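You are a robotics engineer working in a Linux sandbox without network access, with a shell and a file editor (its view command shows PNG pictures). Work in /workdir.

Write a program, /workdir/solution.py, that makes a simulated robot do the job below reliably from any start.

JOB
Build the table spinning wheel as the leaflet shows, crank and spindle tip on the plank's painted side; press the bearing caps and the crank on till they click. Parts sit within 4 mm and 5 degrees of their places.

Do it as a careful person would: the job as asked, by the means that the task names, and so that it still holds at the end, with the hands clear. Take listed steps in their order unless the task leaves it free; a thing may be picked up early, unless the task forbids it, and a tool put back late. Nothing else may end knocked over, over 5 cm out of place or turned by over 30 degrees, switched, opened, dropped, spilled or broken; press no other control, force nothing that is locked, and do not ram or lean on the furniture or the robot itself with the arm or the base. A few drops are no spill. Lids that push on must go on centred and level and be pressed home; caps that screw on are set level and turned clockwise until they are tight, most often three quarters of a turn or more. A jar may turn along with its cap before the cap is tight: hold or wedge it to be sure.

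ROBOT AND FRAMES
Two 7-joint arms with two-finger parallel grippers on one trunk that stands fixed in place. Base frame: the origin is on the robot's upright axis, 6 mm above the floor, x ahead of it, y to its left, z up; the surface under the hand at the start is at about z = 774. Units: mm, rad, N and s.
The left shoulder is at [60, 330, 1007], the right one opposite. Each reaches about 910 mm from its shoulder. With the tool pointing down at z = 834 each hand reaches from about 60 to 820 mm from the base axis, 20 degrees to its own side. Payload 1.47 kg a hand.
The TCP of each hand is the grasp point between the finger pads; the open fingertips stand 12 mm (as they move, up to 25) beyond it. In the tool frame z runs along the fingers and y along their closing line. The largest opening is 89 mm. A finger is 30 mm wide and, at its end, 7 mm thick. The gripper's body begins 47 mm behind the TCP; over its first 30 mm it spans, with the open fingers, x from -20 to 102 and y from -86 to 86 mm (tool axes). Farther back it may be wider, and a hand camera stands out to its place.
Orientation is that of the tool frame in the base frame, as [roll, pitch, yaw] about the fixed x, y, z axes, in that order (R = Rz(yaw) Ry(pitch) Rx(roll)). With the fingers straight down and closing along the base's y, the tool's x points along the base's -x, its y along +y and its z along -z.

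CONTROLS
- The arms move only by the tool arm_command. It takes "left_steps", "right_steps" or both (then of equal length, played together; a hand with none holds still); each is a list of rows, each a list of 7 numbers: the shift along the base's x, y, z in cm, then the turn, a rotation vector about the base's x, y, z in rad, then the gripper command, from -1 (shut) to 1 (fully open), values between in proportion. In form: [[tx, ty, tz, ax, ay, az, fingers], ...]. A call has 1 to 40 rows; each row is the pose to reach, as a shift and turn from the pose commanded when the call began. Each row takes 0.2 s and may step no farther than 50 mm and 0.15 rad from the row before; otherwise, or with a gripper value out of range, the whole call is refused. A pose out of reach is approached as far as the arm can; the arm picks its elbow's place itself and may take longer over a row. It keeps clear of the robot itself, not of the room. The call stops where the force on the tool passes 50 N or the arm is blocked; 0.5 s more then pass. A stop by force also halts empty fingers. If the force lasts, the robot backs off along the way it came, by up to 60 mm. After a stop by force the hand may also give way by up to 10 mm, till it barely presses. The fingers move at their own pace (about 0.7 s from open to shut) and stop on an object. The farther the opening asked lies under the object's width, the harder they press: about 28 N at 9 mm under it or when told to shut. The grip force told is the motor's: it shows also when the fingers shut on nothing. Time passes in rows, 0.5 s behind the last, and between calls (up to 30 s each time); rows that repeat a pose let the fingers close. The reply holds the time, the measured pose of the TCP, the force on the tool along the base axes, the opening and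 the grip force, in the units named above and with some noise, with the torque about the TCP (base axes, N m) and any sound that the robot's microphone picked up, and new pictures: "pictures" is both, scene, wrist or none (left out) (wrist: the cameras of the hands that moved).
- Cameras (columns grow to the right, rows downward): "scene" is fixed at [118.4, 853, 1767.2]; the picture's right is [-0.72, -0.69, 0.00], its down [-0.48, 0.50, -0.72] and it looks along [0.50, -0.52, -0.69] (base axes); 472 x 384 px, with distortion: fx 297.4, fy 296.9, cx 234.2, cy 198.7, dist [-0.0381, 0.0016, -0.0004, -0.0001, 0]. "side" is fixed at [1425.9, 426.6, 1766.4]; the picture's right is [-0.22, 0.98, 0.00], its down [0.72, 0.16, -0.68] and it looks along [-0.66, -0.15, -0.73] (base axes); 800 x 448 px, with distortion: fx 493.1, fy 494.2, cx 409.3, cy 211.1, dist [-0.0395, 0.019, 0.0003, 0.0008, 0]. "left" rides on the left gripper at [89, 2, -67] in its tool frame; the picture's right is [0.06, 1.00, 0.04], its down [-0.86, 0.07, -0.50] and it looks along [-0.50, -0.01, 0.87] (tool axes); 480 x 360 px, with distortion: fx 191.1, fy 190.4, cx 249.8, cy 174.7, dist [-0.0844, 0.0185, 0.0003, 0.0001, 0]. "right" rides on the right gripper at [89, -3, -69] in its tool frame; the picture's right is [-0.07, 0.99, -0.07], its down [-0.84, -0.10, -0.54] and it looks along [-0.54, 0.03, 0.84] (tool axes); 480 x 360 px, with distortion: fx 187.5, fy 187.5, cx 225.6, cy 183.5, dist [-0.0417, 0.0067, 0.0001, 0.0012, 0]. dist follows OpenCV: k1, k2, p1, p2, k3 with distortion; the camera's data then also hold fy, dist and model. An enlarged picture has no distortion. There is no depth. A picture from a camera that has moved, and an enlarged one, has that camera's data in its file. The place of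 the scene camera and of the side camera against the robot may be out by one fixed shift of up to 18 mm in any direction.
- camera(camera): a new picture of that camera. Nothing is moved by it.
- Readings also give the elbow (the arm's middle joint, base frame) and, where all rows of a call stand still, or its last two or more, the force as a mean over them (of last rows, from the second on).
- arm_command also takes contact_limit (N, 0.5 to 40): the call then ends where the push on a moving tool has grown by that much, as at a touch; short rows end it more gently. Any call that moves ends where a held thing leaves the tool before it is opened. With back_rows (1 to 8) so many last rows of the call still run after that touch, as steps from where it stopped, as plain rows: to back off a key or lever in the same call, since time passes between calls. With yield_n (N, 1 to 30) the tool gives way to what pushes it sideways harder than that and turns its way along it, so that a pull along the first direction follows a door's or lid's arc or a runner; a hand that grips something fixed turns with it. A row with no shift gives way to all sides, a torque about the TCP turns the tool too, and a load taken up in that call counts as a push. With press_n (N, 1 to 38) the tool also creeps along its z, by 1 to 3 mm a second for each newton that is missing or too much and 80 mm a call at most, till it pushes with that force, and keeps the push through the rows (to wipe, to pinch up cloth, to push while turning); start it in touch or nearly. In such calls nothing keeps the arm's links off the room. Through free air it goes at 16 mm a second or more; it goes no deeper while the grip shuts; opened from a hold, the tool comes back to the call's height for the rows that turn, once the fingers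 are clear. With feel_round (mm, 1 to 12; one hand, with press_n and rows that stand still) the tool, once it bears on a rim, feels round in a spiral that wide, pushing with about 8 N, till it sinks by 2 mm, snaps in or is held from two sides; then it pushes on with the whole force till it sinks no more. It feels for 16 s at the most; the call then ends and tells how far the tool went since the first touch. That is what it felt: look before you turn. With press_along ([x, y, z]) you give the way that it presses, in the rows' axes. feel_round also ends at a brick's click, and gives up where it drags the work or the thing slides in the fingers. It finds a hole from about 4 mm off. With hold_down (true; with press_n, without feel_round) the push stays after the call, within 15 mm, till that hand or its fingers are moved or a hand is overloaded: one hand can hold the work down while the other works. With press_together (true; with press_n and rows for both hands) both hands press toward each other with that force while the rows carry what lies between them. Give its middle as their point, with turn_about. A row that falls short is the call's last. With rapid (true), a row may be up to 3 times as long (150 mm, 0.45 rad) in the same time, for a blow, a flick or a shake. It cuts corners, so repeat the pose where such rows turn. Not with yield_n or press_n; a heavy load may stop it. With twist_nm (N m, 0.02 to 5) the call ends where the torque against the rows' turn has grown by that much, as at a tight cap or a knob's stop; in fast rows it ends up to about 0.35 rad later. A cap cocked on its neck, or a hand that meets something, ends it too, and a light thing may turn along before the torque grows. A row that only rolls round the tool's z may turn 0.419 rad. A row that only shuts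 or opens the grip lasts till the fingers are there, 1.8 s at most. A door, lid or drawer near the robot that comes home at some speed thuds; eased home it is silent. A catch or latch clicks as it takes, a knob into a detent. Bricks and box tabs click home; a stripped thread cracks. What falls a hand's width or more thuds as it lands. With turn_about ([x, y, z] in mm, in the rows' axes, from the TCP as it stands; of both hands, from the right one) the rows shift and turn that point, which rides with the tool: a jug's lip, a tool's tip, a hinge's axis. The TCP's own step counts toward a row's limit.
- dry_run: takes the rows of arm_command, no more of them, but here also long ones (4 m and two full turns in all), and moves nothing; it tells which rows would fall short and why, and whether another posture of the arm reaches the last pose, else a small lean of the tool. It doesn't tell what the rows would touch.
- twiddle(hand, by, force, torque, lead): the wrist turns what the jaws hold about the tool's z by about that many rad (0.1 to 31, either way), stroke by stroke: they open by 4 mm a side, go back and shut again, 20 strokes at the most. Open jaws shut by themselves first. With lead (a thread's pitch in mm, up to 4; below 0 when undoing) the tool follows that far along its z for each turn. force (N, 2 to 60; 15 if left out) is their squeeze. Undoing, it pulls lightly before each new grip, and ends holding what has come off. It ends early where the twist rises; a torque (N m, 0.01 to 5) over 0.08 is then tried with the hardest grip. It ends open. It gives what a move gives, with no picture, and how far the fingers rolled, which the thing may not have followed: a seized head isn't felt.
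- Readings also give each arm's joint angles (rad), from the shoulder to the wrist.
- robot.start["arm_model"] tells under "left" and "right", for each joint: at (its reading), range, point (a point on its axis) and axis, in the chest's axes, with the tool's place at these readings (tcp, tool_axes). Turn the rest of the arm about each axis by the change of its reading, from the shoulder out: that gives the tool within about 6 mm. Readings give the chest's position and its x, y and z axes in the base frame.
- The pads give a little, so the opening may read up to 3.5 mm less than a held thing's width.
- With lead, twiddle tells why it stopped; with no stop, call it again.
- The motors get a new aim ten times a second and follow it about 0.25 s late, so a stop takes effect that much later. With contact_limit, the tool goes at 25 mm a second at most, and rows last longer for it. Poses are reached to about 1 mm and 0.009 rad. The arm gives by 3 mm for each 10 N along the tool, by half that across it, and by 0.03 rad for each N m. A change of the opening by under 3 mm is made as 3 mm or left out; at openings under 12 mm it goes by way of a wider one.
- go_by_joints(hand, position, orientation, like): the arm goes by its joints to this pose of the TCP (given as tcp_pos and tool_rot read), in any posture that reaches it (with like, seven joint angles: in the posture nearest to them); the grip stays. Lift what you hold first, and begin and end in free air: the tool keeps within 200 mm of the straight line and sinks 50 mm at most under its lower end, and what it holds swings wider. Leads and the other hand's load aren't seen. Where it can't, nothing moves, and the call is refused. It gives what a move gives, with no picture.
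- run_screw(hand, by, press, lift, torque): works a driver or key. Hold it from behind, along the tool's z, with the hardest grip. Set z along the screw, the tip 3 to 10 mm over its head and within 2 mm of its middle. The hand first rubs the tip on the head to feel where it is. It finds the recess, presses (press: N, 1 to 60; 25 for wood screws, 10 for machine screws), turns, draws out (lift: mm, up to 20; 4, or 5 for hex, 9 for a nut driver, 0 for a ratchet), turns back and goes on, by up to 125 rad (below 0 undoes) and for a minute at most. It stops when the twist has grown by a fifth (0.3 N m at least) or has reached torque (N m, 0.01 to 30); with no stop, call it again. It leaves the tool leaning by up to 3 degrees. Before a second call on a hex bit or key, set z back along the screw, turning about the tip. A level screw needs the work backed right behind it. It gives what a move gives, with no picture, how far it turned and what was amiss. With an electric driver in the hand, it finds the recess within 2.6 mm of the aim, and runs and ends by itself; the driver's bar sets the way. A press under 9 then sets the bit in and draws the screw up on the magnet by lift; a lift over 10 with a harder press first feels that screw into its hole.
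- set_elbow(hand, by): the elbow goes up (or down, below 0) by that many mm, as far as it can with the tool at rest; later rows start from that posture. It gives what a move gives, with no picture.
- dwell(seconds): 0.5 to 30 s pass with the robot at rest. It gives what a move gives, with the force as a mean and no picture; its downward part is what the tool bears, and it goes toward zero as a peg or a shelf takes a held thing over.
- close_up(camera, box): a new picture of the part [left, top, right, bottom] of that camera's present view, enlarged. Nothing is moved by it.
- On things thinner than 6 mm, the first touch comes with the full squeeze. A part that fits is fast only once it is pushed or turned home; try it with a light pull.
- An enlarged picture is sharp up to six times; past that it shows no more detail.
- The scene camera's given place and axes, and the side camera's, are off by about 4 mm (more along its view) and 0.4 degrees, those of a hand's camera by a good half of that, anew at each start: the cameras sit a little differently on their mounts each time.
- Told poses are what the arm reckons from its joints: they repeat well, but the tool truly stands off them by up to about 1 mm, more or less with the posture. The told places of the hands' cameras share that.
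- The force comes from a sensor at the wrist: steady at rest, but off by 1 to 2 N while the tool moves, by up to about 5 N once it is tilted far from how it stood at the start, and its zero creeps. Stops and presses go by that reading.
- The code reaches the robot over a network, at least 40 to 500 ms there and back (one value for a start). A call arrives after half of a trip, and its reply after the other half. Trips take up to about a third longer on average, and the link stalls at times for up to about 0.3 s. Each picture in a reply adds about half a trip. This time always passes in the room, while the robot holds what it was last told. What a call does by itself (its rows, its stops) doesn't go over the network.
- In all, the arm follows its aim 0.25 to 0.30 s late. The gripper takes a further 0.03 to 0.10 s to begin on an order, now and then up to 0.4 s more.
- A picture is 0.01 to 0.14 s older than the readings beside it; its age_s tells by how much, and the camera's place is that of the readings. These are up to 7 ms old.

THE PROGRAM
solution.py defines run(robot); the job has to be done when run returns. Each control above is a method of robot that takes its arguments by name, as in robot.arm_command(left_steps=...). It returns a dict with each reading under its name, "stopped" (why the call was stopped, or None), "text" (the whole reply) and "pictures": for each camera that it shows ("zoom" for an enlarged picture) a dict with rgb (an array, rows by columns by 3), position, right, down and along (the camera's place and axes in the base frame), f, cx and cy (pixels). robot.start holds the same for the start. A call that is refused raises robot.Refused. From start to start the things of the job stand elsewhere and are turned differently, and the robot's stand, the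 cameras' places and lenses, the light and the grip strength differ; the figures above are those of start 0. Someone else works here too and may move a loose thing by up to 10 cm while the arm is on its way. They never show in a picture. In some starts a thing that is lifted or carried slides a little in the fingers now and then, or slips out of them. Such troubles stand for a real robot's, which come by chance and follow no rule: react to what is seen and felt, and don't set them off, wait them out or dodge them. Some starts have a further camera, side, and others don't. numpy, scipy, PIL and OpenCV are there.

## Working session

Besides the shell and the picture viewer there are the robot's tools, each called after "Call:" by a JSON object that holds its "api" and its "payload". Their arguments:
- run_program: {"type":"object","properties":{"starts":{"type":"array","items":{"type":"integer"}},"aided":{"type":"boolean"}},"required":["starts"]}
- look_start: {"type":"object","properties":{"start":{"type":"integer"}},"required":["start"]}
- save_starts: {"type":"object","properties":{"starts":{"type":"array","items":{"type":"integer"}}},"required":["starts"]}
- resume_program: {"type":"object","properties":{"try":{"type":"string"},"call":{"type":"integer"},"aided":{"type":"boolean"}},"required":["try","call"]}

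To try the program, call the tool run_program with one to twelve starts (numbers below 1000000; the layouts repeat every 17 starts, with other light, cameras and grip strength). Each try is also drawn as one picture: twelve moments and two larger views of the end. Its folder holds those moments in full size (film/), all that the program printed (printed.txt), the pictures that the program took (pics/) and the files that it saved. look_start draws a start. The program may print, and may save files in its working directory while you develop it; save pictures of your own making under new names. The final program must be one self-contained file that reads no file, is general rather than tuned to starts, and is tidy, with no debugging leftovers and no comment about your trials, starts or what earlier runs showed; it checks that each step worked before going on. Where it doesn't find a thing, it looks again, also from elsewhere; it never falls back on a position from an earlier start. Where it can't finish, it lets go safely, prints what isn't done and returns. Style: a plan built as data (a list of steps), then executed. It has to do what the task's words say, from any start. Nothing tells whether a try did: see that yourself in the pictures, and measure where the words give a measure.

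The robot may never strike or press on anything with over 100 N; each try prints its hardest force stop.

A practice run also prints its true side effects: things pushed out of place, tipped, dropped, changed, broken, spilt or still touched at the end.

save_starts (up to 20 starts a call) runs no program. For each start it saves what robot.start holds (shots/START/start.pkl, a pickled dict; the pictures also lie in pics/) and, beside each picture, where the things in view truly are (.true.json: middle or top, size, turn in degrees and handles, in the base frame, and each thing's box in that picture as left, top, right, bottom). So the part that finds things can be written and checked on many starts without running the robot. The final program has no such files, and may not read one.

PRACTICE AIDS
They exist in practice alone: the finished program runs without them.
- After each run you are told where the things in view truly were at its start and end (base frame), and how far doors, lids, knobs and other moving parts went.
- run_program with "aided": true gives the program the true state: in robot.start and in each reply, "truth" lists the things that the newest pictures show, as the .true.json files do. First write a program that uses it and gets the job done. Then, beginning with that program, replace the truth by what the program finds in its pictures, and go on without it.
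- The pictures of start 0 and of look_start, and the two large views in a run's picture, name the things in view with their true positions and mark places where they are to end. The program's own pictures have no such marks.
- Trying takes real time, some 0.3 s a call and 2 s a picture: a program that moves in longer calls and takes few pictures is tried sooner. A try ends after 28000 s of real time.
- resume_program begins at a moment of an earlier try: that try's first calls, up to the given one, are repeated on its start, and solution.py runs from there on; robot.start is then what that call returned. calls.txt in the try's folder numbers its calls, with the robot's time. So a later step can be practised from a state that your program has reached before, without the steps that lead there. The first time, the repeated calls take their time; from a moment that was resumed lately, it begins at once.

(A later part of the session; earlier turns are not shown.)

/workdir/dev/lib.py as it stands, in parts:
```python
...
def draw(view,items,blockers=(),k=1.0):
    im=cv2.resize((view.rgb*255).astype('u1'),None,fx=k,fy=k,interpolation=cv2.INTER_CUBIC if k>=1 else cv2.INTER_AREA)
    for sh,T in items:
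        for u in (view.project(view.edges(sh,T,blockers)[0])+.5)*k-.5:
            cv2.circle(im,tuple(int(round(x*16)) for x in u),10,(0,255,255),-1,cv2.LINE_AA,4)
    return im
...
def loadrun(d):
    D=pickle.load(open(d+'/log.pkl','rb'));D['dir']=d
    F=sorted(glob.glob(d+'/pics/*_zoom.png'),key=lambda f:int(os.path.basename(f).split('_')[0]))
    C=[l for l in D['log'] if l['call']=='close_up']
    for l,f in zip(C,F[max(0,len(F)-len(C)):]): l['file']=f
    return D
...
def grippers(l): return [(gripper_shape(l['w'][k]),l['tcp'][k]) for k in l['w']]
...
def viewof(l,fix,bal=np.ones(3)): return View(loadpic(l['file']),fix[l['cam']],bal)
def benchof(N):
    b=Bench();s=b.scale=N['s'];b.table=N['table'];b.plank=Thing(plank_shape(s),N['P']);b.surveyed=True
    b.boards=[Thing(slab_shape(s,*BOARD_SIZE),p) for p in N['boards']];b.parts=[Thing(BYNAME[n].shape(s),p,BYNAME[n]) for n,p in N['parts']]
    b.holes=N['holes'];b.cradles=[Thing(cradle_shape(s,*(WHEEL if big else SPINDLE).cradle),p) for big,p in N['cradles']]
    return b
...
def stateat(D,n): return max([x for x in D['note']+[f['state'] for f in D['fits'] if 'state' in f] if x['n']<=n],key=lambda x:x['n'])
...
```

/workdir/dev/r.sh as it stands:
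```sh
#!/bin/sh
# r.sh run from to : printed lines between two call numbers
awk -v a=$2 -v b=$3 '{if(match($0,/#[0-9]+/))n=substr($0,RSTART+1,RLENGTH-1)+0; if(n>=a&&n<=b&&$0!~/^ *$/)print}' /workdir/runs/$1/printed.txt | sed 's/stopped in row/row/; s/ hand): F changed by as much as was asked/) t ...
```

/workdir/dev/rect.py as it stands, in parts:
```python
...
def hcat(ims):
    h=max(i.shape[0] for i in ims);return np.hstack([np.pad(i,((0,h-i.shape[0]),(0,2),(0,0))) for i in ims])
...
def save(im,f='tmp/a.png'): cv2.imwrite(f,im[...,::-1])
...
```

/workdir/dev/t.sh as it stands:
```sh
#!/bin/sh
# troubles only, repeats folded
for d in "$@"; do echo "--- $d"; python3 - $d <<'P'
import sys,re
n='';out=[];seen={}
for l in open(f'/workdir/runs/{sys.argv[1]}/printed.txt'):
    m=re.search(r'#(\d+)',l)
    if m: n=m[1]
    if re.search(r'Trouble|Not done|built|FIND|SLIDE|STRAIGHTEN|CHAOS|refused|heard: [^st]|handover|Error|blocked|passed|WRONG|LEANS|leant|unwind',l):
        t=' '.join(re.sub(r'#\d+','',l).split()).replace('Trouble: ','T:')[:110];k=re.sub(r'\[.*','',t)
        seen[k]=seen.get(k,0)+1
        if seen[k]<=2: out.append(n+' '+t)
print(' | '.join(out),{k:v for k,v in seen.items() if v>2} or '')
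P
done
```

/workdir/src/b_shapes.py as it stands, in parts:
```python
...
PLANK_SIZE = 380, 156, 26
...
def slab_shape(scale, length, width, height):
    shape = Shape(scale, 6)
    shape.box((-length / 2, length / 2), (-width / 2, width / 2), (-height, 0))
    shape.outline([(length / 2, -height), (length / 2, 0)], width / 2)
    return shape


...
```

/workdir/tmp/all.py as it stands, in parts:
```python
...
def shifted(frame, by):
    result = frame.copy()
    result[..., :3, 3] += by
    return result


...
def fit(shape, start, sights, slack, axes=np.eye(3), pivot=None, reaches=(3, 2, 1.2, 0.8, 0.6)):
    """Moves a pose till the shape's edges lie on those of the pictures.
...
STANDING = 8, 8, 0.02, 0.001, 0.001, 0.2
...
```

Call:
{"api": "run_program", "payload": {"starts": [73,74,76,77,78,80,81,83,84,87]}}

```text
start 73: the program ran to its end; ended at 1019 s after 455 calls; force stops 0; side effects: none; picture: runs/030_start73/film.png
truly, at the start (base frame, mm): spinning wheel plank middle [525.0, 22.0, 816.0], turned -21.0 degrees; tall post middle [553.0, 473.0, 856.0], turned 99.0 degrees; short post middle [525.0, -226.0, 828.0], turned -177.0 degrees; tall post middle [568.0, 378.0, 856.0], turned 99.0 degrees; short post middle [529.0, -293.0, 827.0], turned -88.0 degrees; spoked wheel middle [655.0, 441.0, 895.0], turned -81.0 degrees; green spindle middle [676.0, -363.0, 828.0], turned -87.0 degrees; distaff middle [718.0, -220.0, 869.0], turned 151.0 degrees; dressed wool cone middle [644.0, -277.0, 834.0], turned 2.0 degrees; blue yarn bobbin middle [590.0, -244.0, 828.0], turned 111.0 degrees; bearing cap middle [485.0, 441.0, 818.0], turned 33.0 degrees; bearing cap middle [488.0, 364.0, 818.0], turned 123.0 degrees; red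 crank middle [524.0, -380.0, 825.0], turned -93.0 degrees; spindle parts board middle [625.0, -293.0, 809.0], turned -87.0 degrees
truly, at the end (base frame, mm): spinning wheel plank middle [525.0, 22.0, 816.0], turned -21.0 degrees; tall post middle [436.0, 18.0, 860.0], turned -21.0 degrees; short post middle [669.0, -6.0, 831.0], turned 159.0 degrees; tall post middle [461.0, 83.0, 860.0], turned -21.0 degrees; short post middle [651.0, -53.0, 831.0], turned 160.0 degrees; spoked wheel middle [445.0, 43.0, 916.0], turned -20.0 degrees; green spindle middle [653.0, -48.0, 861.0], turned -21.0 degrees; distaff middle [596.0, 46.0, 873.0], turned -94.0 degrees; dressed wool cone middle [596.0, 47.0, 935.0], turned 87.0 degrees; blue yarn bobbin middle [561.0, -44.0, 832.0], turned 109.0 degrees; bearing cap middle [436.0, 18.0, 931.0], turned -21.0 degrees; bearing cap middle [461.0, 83.0, 931.0], turned 159.0 degrees; red crank middle [424.0, -17.0, 897.0], turned -20.0 degrees; saffron mortar middle [545.0, 701.0, 819.0], turned -87.0 degrees; small green t-shirt middle [322.0, 772.0, 819.0], its own corners (two of the hem, then the upper outer ends) [[304.0, 723.0, 792.0], [306.0, 788.0, 792.0], [297.0, 856.0, 792.0], [362.0, 708.0, 792.0]], the middle of its top edge [333.0, 827.0, 812.0], 20% lying open; brass pestle middle [652.0, 676.0, 797.0], turned 169.0 degrees
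truly, parts that move: pepper mill crank turns from 0 (shut) to 360 (open) degrees: 0 at the start, 0 to 0 on the way, 0 at the end

start 74: the program ran to its end; ended at 811 s after 441 calls; force stops 0; side effects: none; picture: runs/030_start74/film.png
truly, at the start (base frame, mm): spinning wheel plank middle [537.0, -116.0, 821.0], turned 135.0 degrees; tall post middle [692.0, -500.0, 861.0], turned -84.0 degrees; short post middle [737.0, 215.0, 833.0], turned 114.0 degrees; tall post middle [682.0, -403.0, 861.0], turned -84.0 degrees; short post middle [714.0, 279.0, 833.0], turned -74.0 degrees; spoked wheel middle [593.0, -441.0, 896.0], turned 90.0 degrees; green spindle middle [552.0, 304.0, 833.0], turned 109.0 degrees; distaff middle [552.0, 155.0, 874.0], turned 16.0 degrees; dressed wool cone middle [611.0, 217.0, 839.0], turned -57.0 degrees; blue yarn bobbin middle [648.0, 172.0, 833.0], turned -138.0 degrees; bearing cap middle [770.0, -468.0, 823.0], turned 126.0 degrees; bearing cap middle [727.0, -408.0, 823.0], turned 111.0 degrees; red crank middle [651.0, 340.0, 830.0], turned 149.0 degrees; spindle parts board middle [621.0, 251.0, 814.0], turned 109.0 degrees
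truly, at the end (base frame, mm): spinning wheel plank middle [537.0, -116.0, 821.0], turned 135.0 degrees; tall post middle [620.0, -150.0, 865.0], turned -46.0 degrees; short post middle [416.0, -30.0, 836.0], turned -45.0 degrees; tall post middle [570.0, -200.0, 865.0], turned -45.0 degrees; short post middle [453.0, 6.0, 836.0], turned -46.0 degrees; spoked wheel middle [600.0, -170.0, 922.0], turned 134.0 degrees; green spindle middle [449.0, 2.0, 866.0], turned 135.0 degrees; distaff middle [461.0, -109.0, 878.0], turned -105.0 degrees; dressed wool cone middle [461.0, -109.0, 941.0], turned -84.0 degrees; blue yarn bobbin middle [530.0, -40.0, 837.0], turned -139.0 degrees; bearing cap middle [620.0, -150.0, 937.0], turned -45.0 degrees; bearing cap middle [570.0, -200.0, 937.0], turned -45.0 degrees; red crank middle [646.0, -126.0, 903.0], turned 134.0 degrees; small green t-shirt middle [346.0, 634.0, 824.0], its own corners (two of the hem, then the upper outer ends) [[329.0, 584.0, 797.0], [330.0, 650.0, 796.0], [320.0, 718.0, 796.0], [388.0, 571.0, 796.0]], the middle of its top edge [357.0, 690.0, 817.0], 20% lying open; saffron mortar middle [571.0, 567.0, 823.0], turned -86.0 degrees; small wicker basket middle [341.0, 632.0, 827.0], turned -86.0 degrees
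truly, parts that move: pepper mill drawer slides from 0 (shut) to 70 (open) mm: -0 at the start, -0 to -0 on the way, -0 at the end

start 76: the program ran to its end; ended at 772 s after 407 calls; force stops 0; side effects: none; picture: runs/030_start76/film.png
truly, at the start (base frame, mm): spinning wheel plank middle [488.0, -98.0, 802.0], turned 144.0 degrees; tall post middle [675.0, -448.0, 841.0], turned 91.0 degrees; short post middle [736.0, 173.0, 813.0], turned -82.0 degrees; tall post middle [673.0, -352.0, 841.0], turned -89.0 degrees; short post middle [726.0, 239.0, 813.0], turned -82.0 degrees; spoked wheel middle [579.0, -402.0, 880.0], turned 91.0 degrees; green spindle middle [574.0, 295.0, 813.0], turned 98.0 degrees; distaff middle [545.0, 150.0, 854.0], turned 128.0 degrees; dressed wool cone middle [584.0, 230.0, 819.0], turned 74.0 degrees; blue yarn bobbin middle [649.0, 183.0, 813.0], turned 61.0 degrees; bearing cap middle [747.0, -433.0, 803.0], turned -112.0 degrees; bearing cap middle [747.0, -356.0, 803.0], turned 167.0 degrees; red crank middle [689.0, 330.0, 810.0], turned 62.0 degrees; wheel parts board middle [636.0, -401.0, 828.0], turned 91.0 degrees; spindle parts board middle [631.0, 230.0, 794.0], turned 98.0 degrees
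truly, at the end (base frame, mm): spinning wheel plank middle [488.0, -99.0, 802.0], turned 144.0 degrees; tall post middle [574.0, -119.0, 845.0], turned 144.0 degrees; short post middle [357.0, -34.0, 817.0], turned 144.0 degrees; tall post middle [533.0, -175.0, 845.0], turned -36.0 degrees; short post middle [386.0, 7.0, 817.0], turned 144.0 degrees; spoked wheel middle [559.0, -140.0, 901.0], turned 144.0 degrees; green spindle middle [383.0, 3.0, 846.0], turned 144.0 degrees; distaff middle [413.0, -103.0, 858.0], turned 62.0 degrees; dressed wool cone middle [413.0, -103.0, 920.0], turned 54.0 degrees; blue yarn bobbin middle [470.0, -26.0, 817.0], turned 145.0 degrees; bearing cap middle [574.0, -119.0, 916.0], turned 142.0 degrees; bearing cap middle [533.0, -175.0, 916.0], turned 144.0 degrees; red crank middle [596.0, -90.0, 882.0], turned 144.0 degrees; saffron mortar middle [542.0, 578.0, 804.0], turned -87.0 degrees; small green t-shirt middle [318.0, 647.0, 805.0], its own corners (two of the hem, then the upper outer ends) [[301.0, 598.0, 778.0], [302.0, 664.0, 777.0], [292.0, 731.0, 777.0], [359.0, 584.0, 777.0]], the middle of its top edge [329.0, 703.0, 798.0], 20% lying open; pomegranate half middle [526.0, 768.0, 793.0], turned 69.0 degrees
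truly, parts that move: pepper mill crank turns from 0 (shut) to 360 (open) degrees: 0 at the start, 0 to 0 on the way, 0 at the end; pepper mill drawer slides from 0 (shut) to 70 (open) mm: -0 at the start, -0 to -0 on the way, -0 at the end

start 77: the program ran to its end; ended at 1297 s after 606 calls; force stops 0; side effects: none; picture: runs/030_start77/film.png
truly, at the start (base frame, mm): spinning wheel plank middle [626.0, -100.0, 811.0], turned 98.0 degrees; tall post middle [577.0, -413.0, 852.0], turned 83.0 degrees; short post middle [611.0, 337.0, 822.0], turned -100.0 degrees; tall post middle [566.0, -511.0, 852.0], turned 83.0 degrees; short post middle [598.0, 269.0, 823.0], turned -11.0 degrees; spoked wheel middle [669.0, -473.0, 892.0], turned -97.0 degrees; green spindle middle [728.0, 164.0, 823.0], turned -101.0 degrees; distaff middle [804.0, 296.0, 865.0], turned 53.0 degrees; dressed wool cone middle [735.0, 264.0, 829.0], turned -171.0 degrees; blue yarn bobbin middle [696.0, 331.0, 823.0], turned -97.0 degrees; bearing cap middle [512.0, -425.0, 813.0], turned 33.0 degrees; bearing cap middle [504.0, -493.0, 813.0], turned -177.0 degrees; red crank middle [587.0, 204.0, 820.0], turned -163.0 degrees; small green t-shirt middle [468.0, 660.0, 813.0], its own corners (two of the hem, then the upper outer ends) [[443.0, 614.0, 786.0], [455.0, 679.0, 785.0], [456.0, 747.0, 786.0], [498.0, 591.0, 786.0]], the middle of its top edge [488.0, 713.0, 806.0], 20% lying open; small wicker basket middle [462.0, 659.0, 816.0], turned -96.0 degrees; pomegranate half middle [693.0, 746.0, 801.0], turned 60.0 degrees
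truly, at the end (base frame, mm): spinning wheel plank middle [614.0, -74.0, 811.0], turned 94.0 degrees; tall post middle [584.0, -160.0, 855.0], turned -87.0 degrees; short post middle [630.0, 75.0, 826.0], turned -86.0 degrees; tall post middle [655.0, -155.0, 855.0], turned -87.0 degrees; short post middle [579.0, 72.0, 826.0], turned -86.0 degrees; spoked wheel middle [630.0, -157.0, 913.0], turned 93.0 degrees; green spindle middle [624.0, 75.0, 856.0], turned 94.0 degrees; distaff middle [561.0, -18.0, 869.0], turned 135.0 degrees; dressed wool cone middle [562.0, -18.0, 932.0], turned 177.0 degrees; blue yarn bobbin middle [659.0, -12.0, 827.0], turned 132.0 degrees; bearing cap middle [584.0, -160.0, 928.0], turned -87.0 degrees; bearing cap middle [655.0, -155.0, 928.0], turned -88.0 degrees; red crank middle [694.0, -153.0, 893.0], turned 93.0 degrees; small green t-shirt middle [468.0, 660.0, 813.0], its own corners (two of the hem, then the upper outer ends) [[443.0, 614.0, 786.0], [455.0, 679.0, 785.0], [456.0, 747.0, 786.0], [498.0, 591.0, 786.0]], the middle of its top edge [488.0, 713.0, 806.0], 20% lying open; small wicker basket middle [462.0, 659.0, 816.0], turned -96.0 degrees; saffron mortar middle [677.0, 556.0, 812.0], turned -96.0 degrees
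truly, parts that move: pepper mill crank turns from 0 (shut) to 360 (open) degrees: 0 at the start, 0 to 0 on the way, 0 at the end; pepper mill drawer slides from 0 (shut) to 70 (open) mm: -0 at the start, -0 to -0 on the way, -0 at the end

start 78: the program ran to its end; ended at 15546 s after 2776 calls; force stops 0; side effects: none; picture: runs/030_start78/film.png
truly, at the start (base frame, mm): spinning wheel plank middle [504.0, 123.0, 820.0], turned -4.0 degrees; tall post middle [639.0, 505.0, 859.0], turned 90.0 degrees; short post middle [568.0, -109.0, 831.0], turned 166.0 degrees; tall post middle [639.0, 408.0, 859.0], turned 90.0 degrees; short post middle [552.0, -174.0, 831.0], turned 76.0 degrees; spoked wheel middle [735.0, 456.0, 899.0], turned -90.0 degrees; green spindle middle [672.0, -284.0, 831.0], turned -104.0 degrees; distaff middle [754.0, -161.0, 872.0], turned -11.0 degrees; dressed wool cone middle [679.0, -218.0, 837.0], turned 144.0 degrees; blue yarn bobbin middle [637.0, -150.0, 831.0], turned 47.0 degrees; bearing cap middle [575.0, 490.0, 821.0], turned -95.0 degrees; bearing cap middle [553.0, 417.0, 821.0], turned -102.0 degrees; red crank middle [550.0, -262.0, 828.0], turned -98.0 degrees; wheel parts board middle [677.0, 456.0, 846.0], turned -90.0 degrees; spindle parts board middle [644.0, -203.0, 812.0], turned -104.0 degrees
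truly, at the end (base frame, mm): spinning wheel plank middle [488.0, 127.0, 820.0], turned 0.0 degrees; tall post middle [365.0, 42.0, 826.0], turned 2.0 degrees; short post middle [633.0, 151.0, 835.0], turned 180.0 degrees; tall post middle [310.0, 83.0, 880.0], turned -60.0 degrees; short post middle [633.0, 101.0, 835.0], turned 0.0 degrees; spoked wheel middle [378.0, -21.0, 843.0], turned 106.0 degrees; green spindle middle [632.0, 107.0, 864.0], turned 0.0 degrees; distaff middle [546.0, 174.0, 876.0], turned 100.0 degrees; dressed wool cone middle [547.0, 175.0, 938.0], turned 92.0 degrees; blue yarn bobbin middle [546.0, 79.0, 835.0], turned 62.0 degrees; bearing cap middle [356.0, -27.0, 811.0], turned 2.0 degrees; bearing cap middle [310.0, 83.0, 951.0], turned -59.0 degrees; red crank middle [327.0, -14.0, 802.0], turned 106.0 degrees; small green t-shirt middle [469.0, 878.0, 823.0], its own corners (two of the hem, then the upper outer ends) [[445.0, 832.0, 795.0], [455.0, 897.0, 795.0], [455.0, 965.0, 795.0], [501.0, 810.0, 795.0]], the middle of its top edge [488.0, 932.0, 816.0], 20% lying open; small wicker basket middle [463.0, 877.0, 825.0], turned -95.0 degrees; saffron mortar middle [681.0, 779.0, 822.0], turned -95.0 degrees
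truly, parts that move: pepper mill crank turns from 0 (shut) to 360 (open) degrees: 0 at the start, 0 to 0 on the way, 0 at the end; pepper mill drawer slides from 0 (shut) to 70 (open) mm: -0 at the start, -0 to -0 on the way, -0 at the end

start 80: the program ran to its end; ended at 967 s after 498 calls; force stops 0; side effects: none; picture: runs/030_start80/film.png
truly, at the start (base frame, mm): spinning wheel plank middle [600.0, 82.0, 822.0], turned -19.0 degrees; tall post middle [722.0, -233.0, 863.0], turned -83.0 degrees; short post middle [720.0, 385.0, 834.0], turned -98.0 degrees; tall post middle [711.0, -135.0, 863.0], turned 100.0 degrees; short post middle [726.0, 454.0, 834.0], turned -94.0 degrees; spoked wheel middle [619.0, -196.0, 903.0], turned 97.0 degrees; green spindle middle [585.0, 545.0, 834.0], turned 86.0 degrees; distaff middle [523.0, 405.0, 876.0], turned -157.0 degrees; dressed wool cone middle [600.0, 472.0, 840.0], turned 1.0 degrees; blue yarn bobbin middle [622.0, 419.0, 834.0], turned 41.0 degrees; bearing cap middle [774.0, -236.0, 824.0], turned -33.0 degrees; bearing cap middle [784.0, -156.0, 824.0], turned 68.0 degrees; red crank middle [727.0, 525.0, 831.0], turned -115.0 degrees; small green t-shirt middle [314.0, 857.0, 824.0], its own corners (two of the hem, then the upper outer ends) [[299.0, 807.0, 797.0], [297.0, 872.0, 796.0], [283.0, 939.0, 797.0], [358.0, 796.0, 797.0]], the middle of its top edge [322.0, 913.0, 817.0], 20% lying open; small wicker basket middle [308.0, 855.0, 827.0], turned -84.0 degrees; wheel parts board middle [677.0, -189.0, 849.0], turned 97.0 degrees
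truly, at the end (base frame, mm): spinning wheel plank middle [601.0, 84.0, 822.0], turned -20.0 degrees; tall post middle [510.0, 79.0, 867.0], turned -20.0 degrees; short post middle [750.0, 58.0, 838.0], turned 160.0 degrees; tall post middle [534.0, 146.0, 867.0], turned 160.0 degrees; short post middle [732.0, 9.0, 838.0], turned 160.0 degrees; spoked wheel middle [519.0, 104.0, 924.0], turned -19.0 degrees; green spindle middle [734.0, 13.0, 868.0], turned -20.0 degrees; distaff middle [674.0, 111.0, 880.0], turned -54.0 degrees; dressed wool cone middle [674.0, 111.0, 944.0], turned 26.0 degrees; blue yarn bobbin middle [640.0, 17.0, 838.0], turned -54.0 degrees; bearing cap middle [510.0, 79.0, 940.0], turned -20.0 degrees; bearing cap middle [534.0, 146.0, 940.0], turned 161.0 degrees; red crank middle [497.0, 43.0, 905.0], turned -19.0 degrees; saffron mortar middle [541.0, 800.0, 823.0], turned -84.0 degrees; brass pestle middle [649.0, 782.0, 802.0], turned 172.0 degrees; spindle parts board middle [627.0, 467.0, 814.0], turned 86.0 degrees
truly, parts that move: pepper mill drawer slides from 0 (shut) to 70 (open) mm: -0 at the start, -0 to -0 on the way, -0 at the end

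start 81: the program ran to its end; ended at 930 s after 450 calls; force stops 0; side effects: none; picture: runs/030_start81/film.png
truly, at the start (base frame, mm): spinning wheel plank middle [524.0, 12.0, 813.0], turned 22.0 degrees; tall post middle [650.0, 389.0, 852.0], turned 104.0 degrees; short post middle [557.0, -269.0, 824.0], turned 5.0 degrees; tall post middle [673.0, 296.0, 852.0], turned 104.0 degrees; short post middle [563.0, -335.0, 824.0], turned 95.0 degrees; spoked wheel middle [754.0, 365.0, 891.0], turned -76.0 degrees; green spindle middle [711.0, -398.0, 825.0], turned -85.0 degrees; distaff middle [747.0, -257.0, 865.0], turned -87.0 degrees; dressed wool cone middle [700.0, -347.0, 830.0], turned 72.0 degrees; blue yarn bobbin middle [646.0, -290.0, 825.0], turned 19.0 degrees; bearing cap middle [586.0, 355.0, 815.0], turned -31.0 degrees; bearing cap middle [613.0, 265.0, 815.0], turned 171.0 degrees; red crank middle [556.0, -414.0, 822.0], turned 12.0 degrees; spindle parts board middle [658.0, -331.0, 806.0], turned -85.0 degrees; wheel parts board middle [699.0, 352.0, 839.0], turned -76.0 degrees
truly, at the end (base frame, mm): spinning wheel plank middle [524.0, 12.0, 813.0], turned 22.0 degrees; tall post middle [463.0, -50.0, 856.0], turned -158.0 degrees; short post middle [647.0, 89.0, 828.0], turned -158.0 degrees; tall post middle [437.0, 14.0, 856.0], turned -158.0 degrees; short post middle [666.0, 43.0, 828.0], turned 22.0 degrees; spoked wheel middle [453.0, -25.0, 911.0], turned 22.0 degrees; green spindle middle [664.0, 46.0, 857.0], turned 22.0 degrees; distaff middle [559.0, 78.0, 869.0], turned -169.0 degrees; dressed wool cone middle [560.0, 78.0, 930.0], turned 170.0 degrees; blue yarn bobbin middle [595.0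, -10.0, 829.0], turned 7.0 degrees; bearing cap middle [463.0, -50.0, 926.0], turned -158.0 degrees; bearing cap middle [437.0, 14.0, 926.0], turned -158.0 degrees; red crank middle [476.0, -82.0, 892.0], turned 22.0 degrees; small green t-shirt middle [460.0, 759.0, 817.0], its own corners (two of the hem, then the upper outer ends) [[437.0, 713.0, 789.0], [446.0, 778.0, 789.0], [444.0, 846.0, 789.0], [493.0, 692.0, 789.0]], the middle of its top edge [477.0, 813.0, 810.0], 20% lying open; small wicker basket middle [454.0, 758.0, 819.0], turned -93.0 degrees; saffron mortar middle [674.0, 665.0, 816.0], turned -93.0 degrees
truly, parts that move: pepper mill crank turns from 0 (shut) to 360 (open) degrees: 0 at the start, 0 to 0 on the way, 0 at the end

start 83: the program ran to its end; ended at 1154 s after 480 calls; force stops 0; side effects: none; picture: runs/030_start83/film.png
truly, at the start (base frame, mm): spinning wheel plank middle [540.0, 121.0, 818.0], turned 140.0 degrees; tall post middle [649.0, -241.0, 858.0], turned -91.0 degrees; short post middle [678.0, 371.0, 829.0], turned 165.0 degrees; tall post middle [651.0, -145.0, 858.0], turned -91.0 degrees; short post middle [696.0, 436.0, 829.0], turned -106.0 degrees; spoked wheel middle [549.0, -216.0, 892.0], turned 92.0 degrees; green spindle middle [580.0, 548.0, 830.0], turned 74.0 degrees; distaff middle [495.0, 428.0, 871.0], turned -40.0 degrees; dressed wool cone middle [554.0, 491.0, 836.0], turned -51.0 degrees; blue yarn bobbin middle [580.0, 406.0, 830.0], turned -50.0 degrees; bearing cap middle [711.0, -228.0, 820.0], turned -104.0 degrees; bearing cap middle [717.0, -161.0, 820.0], turned 62.0 degrees; red crank middle [690.0, 521.0, 827.0], turned 49.0 degrees; spindle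 parts board middle [605.0, 467.0, 811.0], turned 74.0 degrees; wheel parts board middle [612.0, -192.0, 844.0], turned 89.0 degrees
truly, at the end (base frame, mm): spinning wheel plank middle [540.0, 121.0, 818.0], turned 140.0 degrees; tall post middle [624.0, 94.0, 861.0], turned -40.0 degrees; short post middle [414.0, 195.0, 833.0], turned 140.0 degrees; tall post middle [579.0, 42.0, 861.0], turned -41.0 degrees; short post middle [447.0, 233.0, 833.0], turned -40.0 degrees; spoked wheel middle [607.0, 75.0, 917.0], turned 139.0 degrees; green spindle middle [443.0, 230.0, 862.0], turned 140.0 degrees; distaff middle [464.0, 121.0, 874.0], turned -95.0 degrees; dressed wool cone middle [465.0, 121.0, 936.0], turned -107.0 degrees; blue yarn bobbin middle [527.0, 194.0, 834.0], turned -1.0 degrees; bearing cap middle [624.0, 94.0, 932.0], turned -40.0 degrees; bearing cap middle [579.0, 42.0, 932.0], turned 139.0 degrees; red crank middle [649.0, 122.0, 898.0], turned 139.0 degrees; saffron mortar middle [558.0, 797.0, 821.0], turned -88.0 degrees; spindle parts board middle [605.0, 465.0, 811.0], turned 75.0 degrees; brass pestle middle [665.0, 771.0, 800.0], turned 168.0 degrees
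truly, parts that move: pepper mill drawer slides from 0 (shut) to 70 (open) mm: -0 at the start, -0 to -0 on the way, -0 at the end

start 84: the program ran to its end; ended at 808 s after 422 calls; force stops 0; side effects: none; picture: runs/030_start84/film.png
truly, at the start (base frame, mm): spinning wheel plank middle [542.0, 167.0, 807.0], turned 15.0 degrees; tall post middle [568.0, 520.0, 847.0], turned 106.0 degrees; short post middle [551.0, -125.0, 818.0], turned 95.0 degrees; tall post middle [595.0, 425.0, 847.0], turned 106.0 degrees; short post middle [562.0, -193.0, 818.0], turned 99.0 degrees; spoked wheel middle [676.0, 499.0, 887.0], turned -74.0 degrees; green spindle middle [720.0, -246.0, 818.0], turned -81.0 degrees; distaff middle [746.0, -97.0, 860.0], turned -14.0 degrees; dressed wool cone middle [689.0, -177.0, 824.0], turned 22.0 degrees; blue yarn bobbin middle [614.0, -123.0, 819.0], turned 153.0 degrees; bearing cap middle [499.0, 488.0, 808.0], turned 65.0 degrees; bearing cap middle [545.0, 400.0, 808.0], turned 51.0 degrees; red crank middle [582.0, -239.0, 816.0], turned 121.0 degrees; spindle parts board middle [660.0, -181.0, 799.0], turned -81.0 degrees
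truly, at the end (base frame, mm): spinning wheel plank middle [542.0, 167.0, 807.0], turned 15.0 degrees; tall post middle [470.0, 112.0, 851.0], turned 15.0 degrees; short post middle [679.0, 230.0, 822.0], turned 15.0 degrees; tall post middle [452.0, 181.0, 851.0], turned -165.0 degrees; short post middle [692.0, 180.0, 822.0], turned 15.0 degrees; spoked wheel middle [464.0, 138.0, 908.0], turned 15.0 degrees; green spindle middle [691.0, 185.0, 852.0], turned 15.0 degrees; distaff middle [587.0, 230.0, 864.0], turned 1.0 degrees; dressed wool cone middle [587.0, 229.0, 928.0], turned 142.0 degrees; blue yarn bobbin middle [612.0, 134.0, 822.0], turned -43.0 degrees; bearing cap middle [470.0, 112.0, 924.0], turned 15.0 degrees; bearing cap middle [452.0, 181.0, 924.0], turned -166.0 degrees; red crank middle [480.0, 76.0, 889.0], turned 15.0 degrees; saffron mortar middle [514.0, 771.0, 808.0], turned -84.0 degrees; brass pestle middle [623.0, 753.0, 787.0], turned 172.0 degrees; pepper mill crank middle [813.0, 753.0, 968.0], turned to 0.0 degrees (shut 0.0, open 360.0)
truly, parts that move: pepper mill crank turns from 0 (shut) to 360 (open) degrees: 0 at the start, 0 to 0 on the way, 0 at the end

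start 87: the program ran to its end; ended at 1110 s after 534 calls; force stops 0; side effects: none; picture: runs/030_start87/film.png
truly, at the start (base frame, mm): spinning wheel plank middle [461.0, -7.0, 819.0], turned -2.0 degrees; tall post middle [607.0, -401.0, 858.0], turned -89.0 degrees; short post middle [704.0, 276.0, 830.0], turned -82.0 degrees; tall post middle [603.0, -306.0, 858.0], turned 90.0 degrees; short post middle [695.0, 342.0, 830.0], turned 8.0 degrees; spoked wheel middle [510.0, -358.0, 897.0], turned 92.0 degrees; green spindle middle [543.0, 397.0, 830.0], turned 98.0 degrees; distaff middle [515.0, 253.0, 871.0], turned 30.0 degrees; dressed wool cone middle [538.0, 309.0, 836.0], turned -93.0 degrees; blue yarn bobbin middle [639.0, 263.0, 831.0], turned -25.0 degrees; bearing cap middle [659.0, -398.0, 820.0], turned -81.0 degrees; bearing cap middle [673.0, -282.0, 820.0], turned -84.0 degrees; red crank middle [654.0, 405.0, 828.0], turned 7.0 degrees; spindle parts board middle [600.0, 333.0, 811.0], turned 98.0 degrees
truly, at the end (base frame, mm): spinning wheel plank middle [461.0, -7.0, 819.0], turned -2.0 degrees; tall post middle [379.0, -38.0, 862.0], turned -2.0 degrees; short post middle [605.0, 12.0, 834.0], turned 177.0 degrees; tall post middle [382.0, 31.0, 862.0], turned 178.0 degrees; short post middle [603.0, -38.0, 834.0], turned -2.0 degrees; spoked wheel middle [380.0, -10.0, 917.0], turned -2.0 degrees; green spindle middle [603.0, -34.0, 863.0], turned -3.0 degrees; distaff middle [520.0, 39.0, 875.0], turned -32.0 degrees; dressed wool cone middle [520.0, 38.0, 936.0], turned -126.0 degrees; blue yarn bobbin middle [517.0, -57.0, 834.0], turned -87.0 degrees; bearing cap middle [379.0, -38.0,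 932.0], turned -3.0 degrees; bearing cap middle [382.0, 31.0, 932.0], turned -3.0 degrees; red crank middle [378.0, -72.0, 898.0], turned -2.0 degrees; saffron mortar middle [568.0, 648.0, 822.0], turned -92.0 degrees; small green t-shirt middle [351.0, 737.0, 822.0], its own corners (two of the hem, then the upper outer ends) [[329.0, 689.0, 795.0], [337.0, 755.0, 795.0], [333.0, 823.0, 795.0], [386.0, 670.0, 795.0]], the middle of its top edge [367.0, 791.0, 815.0], 20% lying open; small wicker basket middle [345.0, 735.0, 825.0], turned -92.0 degrees
truly, parts that move: pepper mill crank turns from 0 (shut) to 360 (open) degrees: 0 at the start, 0 to 0 on the way, 0 at the end; pepper mill drawer slides from 0 (shut) to 70 (open) mm: -0 at the start, -0 to -0 on the way, -0 at the end
```

```bash
cd /workdir; sh dev/t.sh $(cd runs; ls -d 030*) | cut -c1-1500
```

```text
--- 030_start73
43 unwind right [ 0.3 0.4 -1.3 1.4 0.3 1.6 -0.3] | 440 SLIDE [ 0.5 3.4 0. 0. -0. 0.6] | 452 The spinning wheel is built. 
--- 030_start74
47 unwind right [ 0.2 0.3 -1. 1.4 0.2 1.6 -0.2] | 259 unwind left [ 0.2 0.3 -1. 1.4 0.2 1.6 -0.2] | 379 unwind left [-1.7 0.6 1.5 1.4 -0.6 1.7 0.3] | 438 The spinning wheel is built. 
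--- 030_start76
42 unwind right [ 1.5 -0.4 -1.9 1.4 -0.3 1.6 0.2] | 237 unwind left [ 0.3 0.3 -1.2 1.4 0.3 1.6 -0.3] | 404 The spinning wheel is built. 
--- 030_start77
 unwind right [ 0.3 0.4 -1.3 1.4 0.4 1.7 -0.3] | 52 unwind left [-1.5 0.3 1. 1.4 -0.2 1.6 0.1] | 108 unwind right [-1.6 0.3 1.1 1.4 -0.3 1.6 0.1] | 136 T:the fingers missed the bearing cap | 162 T:the bearing cap is not where it was | 184 FIND bearing cap [ 512. -425. 811.6] | 289 handover lean [38, 60] open 33 | 455 off distaff [ 12.2 -11.4 -0. ] [-0.4 -1.3 -0. ] WRONG | 455 T:the distaff sits askew | 459 SLIDE [-13.5 25.1 0. -0. -0. -4.1] | 469 off front tall post [-0.6 -0. -1.1] [ 0.1 -0.5 -10.1] WRONG | 479 off distaff [ 12.2 -11.4 -0. ] [-0.4 -1.3 -0. ] WRONG | 482 T:the distaff is not where it was | 502 FIND distaff [571.1 -4.8 869.2] | 581 unwind left [-1.6 0.3 1.1 1.4 -0.3 1.6 0.1] | 603 The spinning wheel is built. {'off distaff ': 3}
--- 030_start78
 unwind left [ 0.2 0.2 -1. 1.4 0.2 1.6 -0.2] | 44 unwind right [ 0.3 0.3 -1.2 1.4 0.3 1.6 -0.3] | 408 SLIDE [-40.3 3.4 0. 0. -0. 0.2] | 422 T:the rear tall post is gone from its place | 426 off front tall post [ 9.7 14.1 -1.2] [ 0.1 -1. 0.6] WRONG | 426 T:the front tall post sits askew | 431 T:the wheel is gone from its place | 439 T:the rear short post is gone from its place | 443 T:the front short post is gone from its place | 447 T:the spindle is gone from its place | 451 T:the distaff is gone from its place | 455 T:the wool cone is gone from its place | 457 T:the left hand met something | 457 FIND tall post [383.8 167.7 864. ] | 500 unwind left [ 0.4 0.4 -1.4 1.4 0.4 1.7 -0.3] | 584 FIND wheel [381.4 123.6 918.8] | 638 FIND short post [605.8 93.7 835.3] | 647 FIND short post [605.8 93.7 835.3] | 764 FIND spindle [606.7 97. 864.3] | 764 unwind right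 [ 0.2 0.3 -1.1 1.4 0.3 1.6 -0.2] | 809 FIND distaff [524. 170.7 876.6] | 820 T:the left hand met something | 824 SLIDE [-0.3 2.1 0. 0. 0. 1.6] | 834 FIND wheel [381.4 123.6 918.8] | 843 FIND spindle [606.7 97. 864.3] | 893 FIND distaff [524. 170.7 876.6] | 986 FIND wool cone [525.5 171.9 939.9] | 1075 T:the tall post has moved | 1137 FIND wool cone [525.5 171.9 939.9] | 1233 T:the plank has moved | 1240 T:the plank has moved | 1266 T:the tall post has to be taken anew | 1423 T:the tall post is not where it was | 1437 FIND tall post [492. 106.7 862.9] | 1624 T:the tall post has moved | 1908 T:the plank cannot be drawn nearer | 1
--- 030_start80
147 unwind right [ 0.3 0.3 -1.1 1.4 0.3 1.6 -0.2] | 187 T:the front tall post is not seen in its place | 234 handover lean [52, 0] open 33 | 240 T:the crank was not seen in the left hand | 248 T:the left hand met something | 254 T:the left hand met something | 276 T:the crank has to be taken anew | 494 unwind left [ 1.5 -0.4 -1.8 1.4 -0.4 1.7 0.2] | 494 The spinning wheel is built. {'T:the left hand met something': 3}
--- 030_start81
 unwind right [ 0.3 0.4 -1.3 1.4 0.4 1.6 -0.3] | 263 T:the short post left the fingers | 278 FIND short post [647.6 88. 907.6] | 294 handover lean [48, 15] open 21 | 447 The spinning wheel is built. 
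--- 030_start83
55 FIND bearing cap None | 200 unwind right [ 0.2 0.3 -1.1 1.4 0.2 1.6 -0.2] | 477 The spinning wheel is built. 
--- 030_start84
230 unwind right [ 0.2 0.3 -1.1 1.4 0.3 1.6 -0.2] | 397 off distaff [-1.5 -2.7 -0.8] [ 1.9 -1.1 0. ] LEANS | 397 STRAIGHTEN distaff | 419 The spinning wheel is built. 
--- 030_start87
140 T:the fingers missed the bearing cap | 168 T:the bearing cap is not where it was | 174 unwind right [ 1.4 -0.6 -1.6 1.4 -0.6 1.7 0.4] | 193 FIND bearing cap [ 673.3 -281.5 820.8] | 258 T:the front tall post is not seen in its place | 531 The spinning wheel is built. 
```

View /workdir/runs/030_start78/film.png

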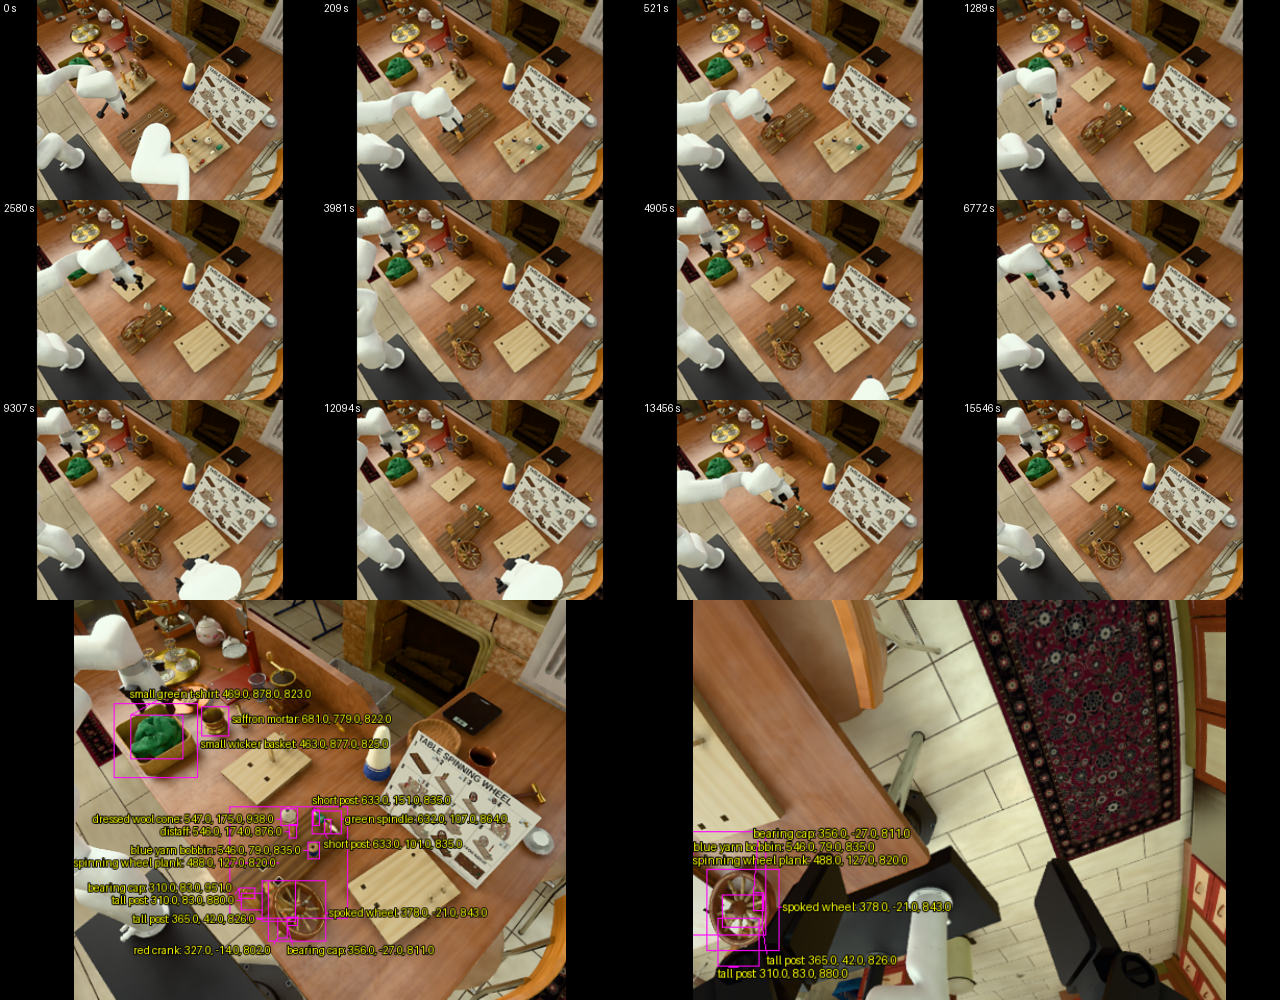

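```bash
cd /workdir; export OMP_NUM_THREADS=1 OPENBLAS_NUM_THREADS=1; sh dev/r.sh 030_start78 400 432 | cut -c1-140; rm -f tmp/a.png; cat > tmp/s78.py <<'E'
exec(open('dev/lib.py').read())
D=loadrun('runs/030_start78');N=stateat(D,405);b=benchof(N);l=D['log'][407];v=viewof(l,N['fix'],N['bal'][l['cam']])
sh=slab_shape(N['s'],*PLANK_SIZE);B=grippers(l)+[(p.shape,p.pose) for p in b.parts]
P=b.plank.pose
for T in (P,shifted(P,np.array([-40.3,3.4,0]))):
    r=fit(sh,T,[(v,B)],STANDING,reaches=(8,6,4,2,1.5));print(r.support,r.seen,(r.pose-P)[:3,3])
save(hcat([draw(v,[(sh,P)],B,1.4),draw(v,[(sh,shifted(P,np.array([-40.3,3.4,0])))],B,1.4)]))
E
python3 tmp/s78.py; sed -n '/^def slab_shape/,/^def tall/p;/^def plank_shape/,/^$/p' src/b_shapes.py
```

```text
 #402 see bobbin 0.70 d[ 0.4 -0.1 0.1] r[ 0.1 0.3 -0. ] 
 off bobbin [0.1 0. 0. ] [-0. 0.1 -0. ] 
== #402 review
 #408 slab [-40.3 3.4 -0. ]
 SLIDE [-40.3 3.4 0. 0. -0. 0.2]
 #411 slab [1.6 1.9 0. ]
 #414 slab [-1. 0. -0.]
 #418 see tall post 0.25 d[11.8 -2.2 0. ] r[ 0.3 -0.3 1.1] 
 #418 see tall post 0.31 d[11.8 -2.1 0. ] r[ 0.3 -0.3 1.1] 
 #418 see tall post 0.17 d[-0.2 0.2 -0. ] r[ 0.6 0.6 -1.2] 
 #422 see tall post 0.25 d[12.2 2.6 0. ] r[ 0.6 0.2 11.4] 
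 #422 see tall post 0.35 d[12.4 1.8 0. ] r[-0.4 0.1 11.4] 
 #422 see tall post 0.13 d[-0.2 -0.1 -0. ] r[0.4 0.2 0.3] 
Trouble: the rear tall post is gone from its place
 #422 see tall post 0.23 d[11. 12.1 0.2] r[-0.4 0.7 4. ] 
 #422 see tall post 0.26 d[10.3 2.1 0. ] r[ 0.6 0.5 -3.2] 
 #422 see tall post 0.18 d[12.6 12.1 0.1] r[-0.1 -0.1 9.1] 
 #426 see tall post 0.31 d[10.5 10.6 0.1] r[ 0. 0. 10.4] 
 #426 see tall post 0.51 d[11.4 12.9 0.1] r[ 0. -1. 0.2] 
 off front tall post [ 9.7 14.1 -1.2] [ 0.1 -1. 0.6] WRONG
Trouble: the front tall post sits askew
 #426 see wheel 0.10 d[ 0.2 -0. 0.2] r[ 0.1 -0. 0.6] 
 #426 see wheel 0.10 d[-0.1 -0.3 -0. ] r[ 0.1 -0. 0.5] 
 #426 see wheel 0.11 d[ 0.2 0.3 -0.1] r[ 0.1 -0. 0.9] 
 #431 see wheel 0.09 d[-0.3 0.3 -0. ] r[-0. 0. 0.1] 
 #431 see wheel 0.09 d[-0.3 0.1 -0. ] r[-0.2 0. 0. ] 
 #431 see wheel 0.12 d[-0.7 1.1 -0. ] r[ 0.9 -0. 0.6] 
Trouble: the wheel is gone from its place
 #431 see bearing cap 0.29 d[4.4 0.6 0. ] r[-0.2 0.4 -2.3] 
 #431 see bearing cap 0.32 d[ 4.8 -0.7 -0. ] r[-0.1 0.2 4.7] 
 #431 see bearing cap 0.15 d[ 8.9 -11.8 -0.1] r[ 0.1 0.1 -14.5] 
 #431 see bearing cap 0.22 d[ 0.6 -0.7 0.1] r[ 0. -0.2 -3.7] 
 #431 see bearing cap 0.15 d[ 0.7 -0.4 0. ] r[ 0. -0.3 -2.2] 
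 #431 see bearing cap 0.36 d[-1.3 -1.1 0.1] r[-0. 0. 33.2] 
 #431 see crank 0.12 d[-0.5 0.1 -0.1] r[-0.5 0. 0.7] 
 #431 see crank 0.15 d[9.4 0.8 0. ] r[ -0.9 -22.9 -0.4] 
 #431 see crank 0.20 d[0.9 5.6 0. ] r[ -1. -22.4 -0.1] 
0.5870876272894302 159 [-1.51  0.44 -0.  ]
0.5720713306161249 163 [-40.33   3.42  -0.  ]
def plank_shape(scale):
    """Origin in the middle of the top face; the painted side, by the peg, is toward -y."""
    shape = Shape(scale)
    length, width, height = PLANK_SIZE
    shape.box((-length / 2, length / 2), (-width / 2, width / 2), (-height, 0))
    for sockets, half_x, half_y in ((TALL_SOCKETS, 11.5, 9.5), (SHORT_SOCKETS, 8.5, 7.5)):
        for at in sockets:
            shape.rectangle(half_x, half_y, 0, at, bright_out=1)
            shape.rectangle(half_x + 2.5, half_y + 2.5, 0, at, bright_out=-1)
    shape.ring(7.5, 0, DISTAFF_HOLE, bright_out=1)
    shape.ring(10, 0, DISTAFF_HOLE, bright_out=-1)
    shape.lathe([(4, 0), (4, 37), (2, 40)], at=PEG)
    return shape

def slab_shape(scale, length, width, height):
    shape = Shape(scale, 6)
    shape.box((-length / 2, length / 2), (-width / 2, width / 2), (-height, 0))
    shape.outline([(length / 2, -height), (length / 2, 0)], width / 2)
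    return shape


def cradle_shape(scale, half_length, inner, outer, height):
    shape = Shape(scale)
    for side in (-1, 1):
        shape.box((-half_length, half_length), (side * inner, side * outer), (0, height))
    return shape


def post_shape(scale, half_x, half_y, half_tenon, half_slot, slot, top):
    shape = Shape(scale)
    ys = -half_y, half_y
    shape.box((-half_tenon, half_tenon), ys, (0, TENON), "wood")
    shape.box((-half_x, half_x), ys, (TENON, slot), "wood")
    for side in (-1, 1):
        shape.box((side * half_slot, side * half_x), ys, (slot, top), "wood")
    shape.outline([(half_tenon, 0), (half_tenon, TENON), (half_x, TENON), (half_x, top - 0.3),
                   (half_slot + 2, top), (half_slot, top - 3), (half_slot, slot)], half_y)
    for z, colour in ((28.2, "red"), (33.2, "green"), (slot - 15, "red")):
        shape.skin = shape.skin[abs(shape.skin[:, 2] - z * scale) > 2]
        shape.paint(grid(shape.between(-half_x, half_x), ys, [z]), colour)
        shape.paint(grid((-half_x, half_x), shape.between(*ys), [z]), colour)
        for side in (-1, 1):
            shape.rectangle(half_x + 0.2, half_y + 0.2, z + 1.5 * side, bright_up=side)
    return shape


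def tall_post_shape(scale):
```

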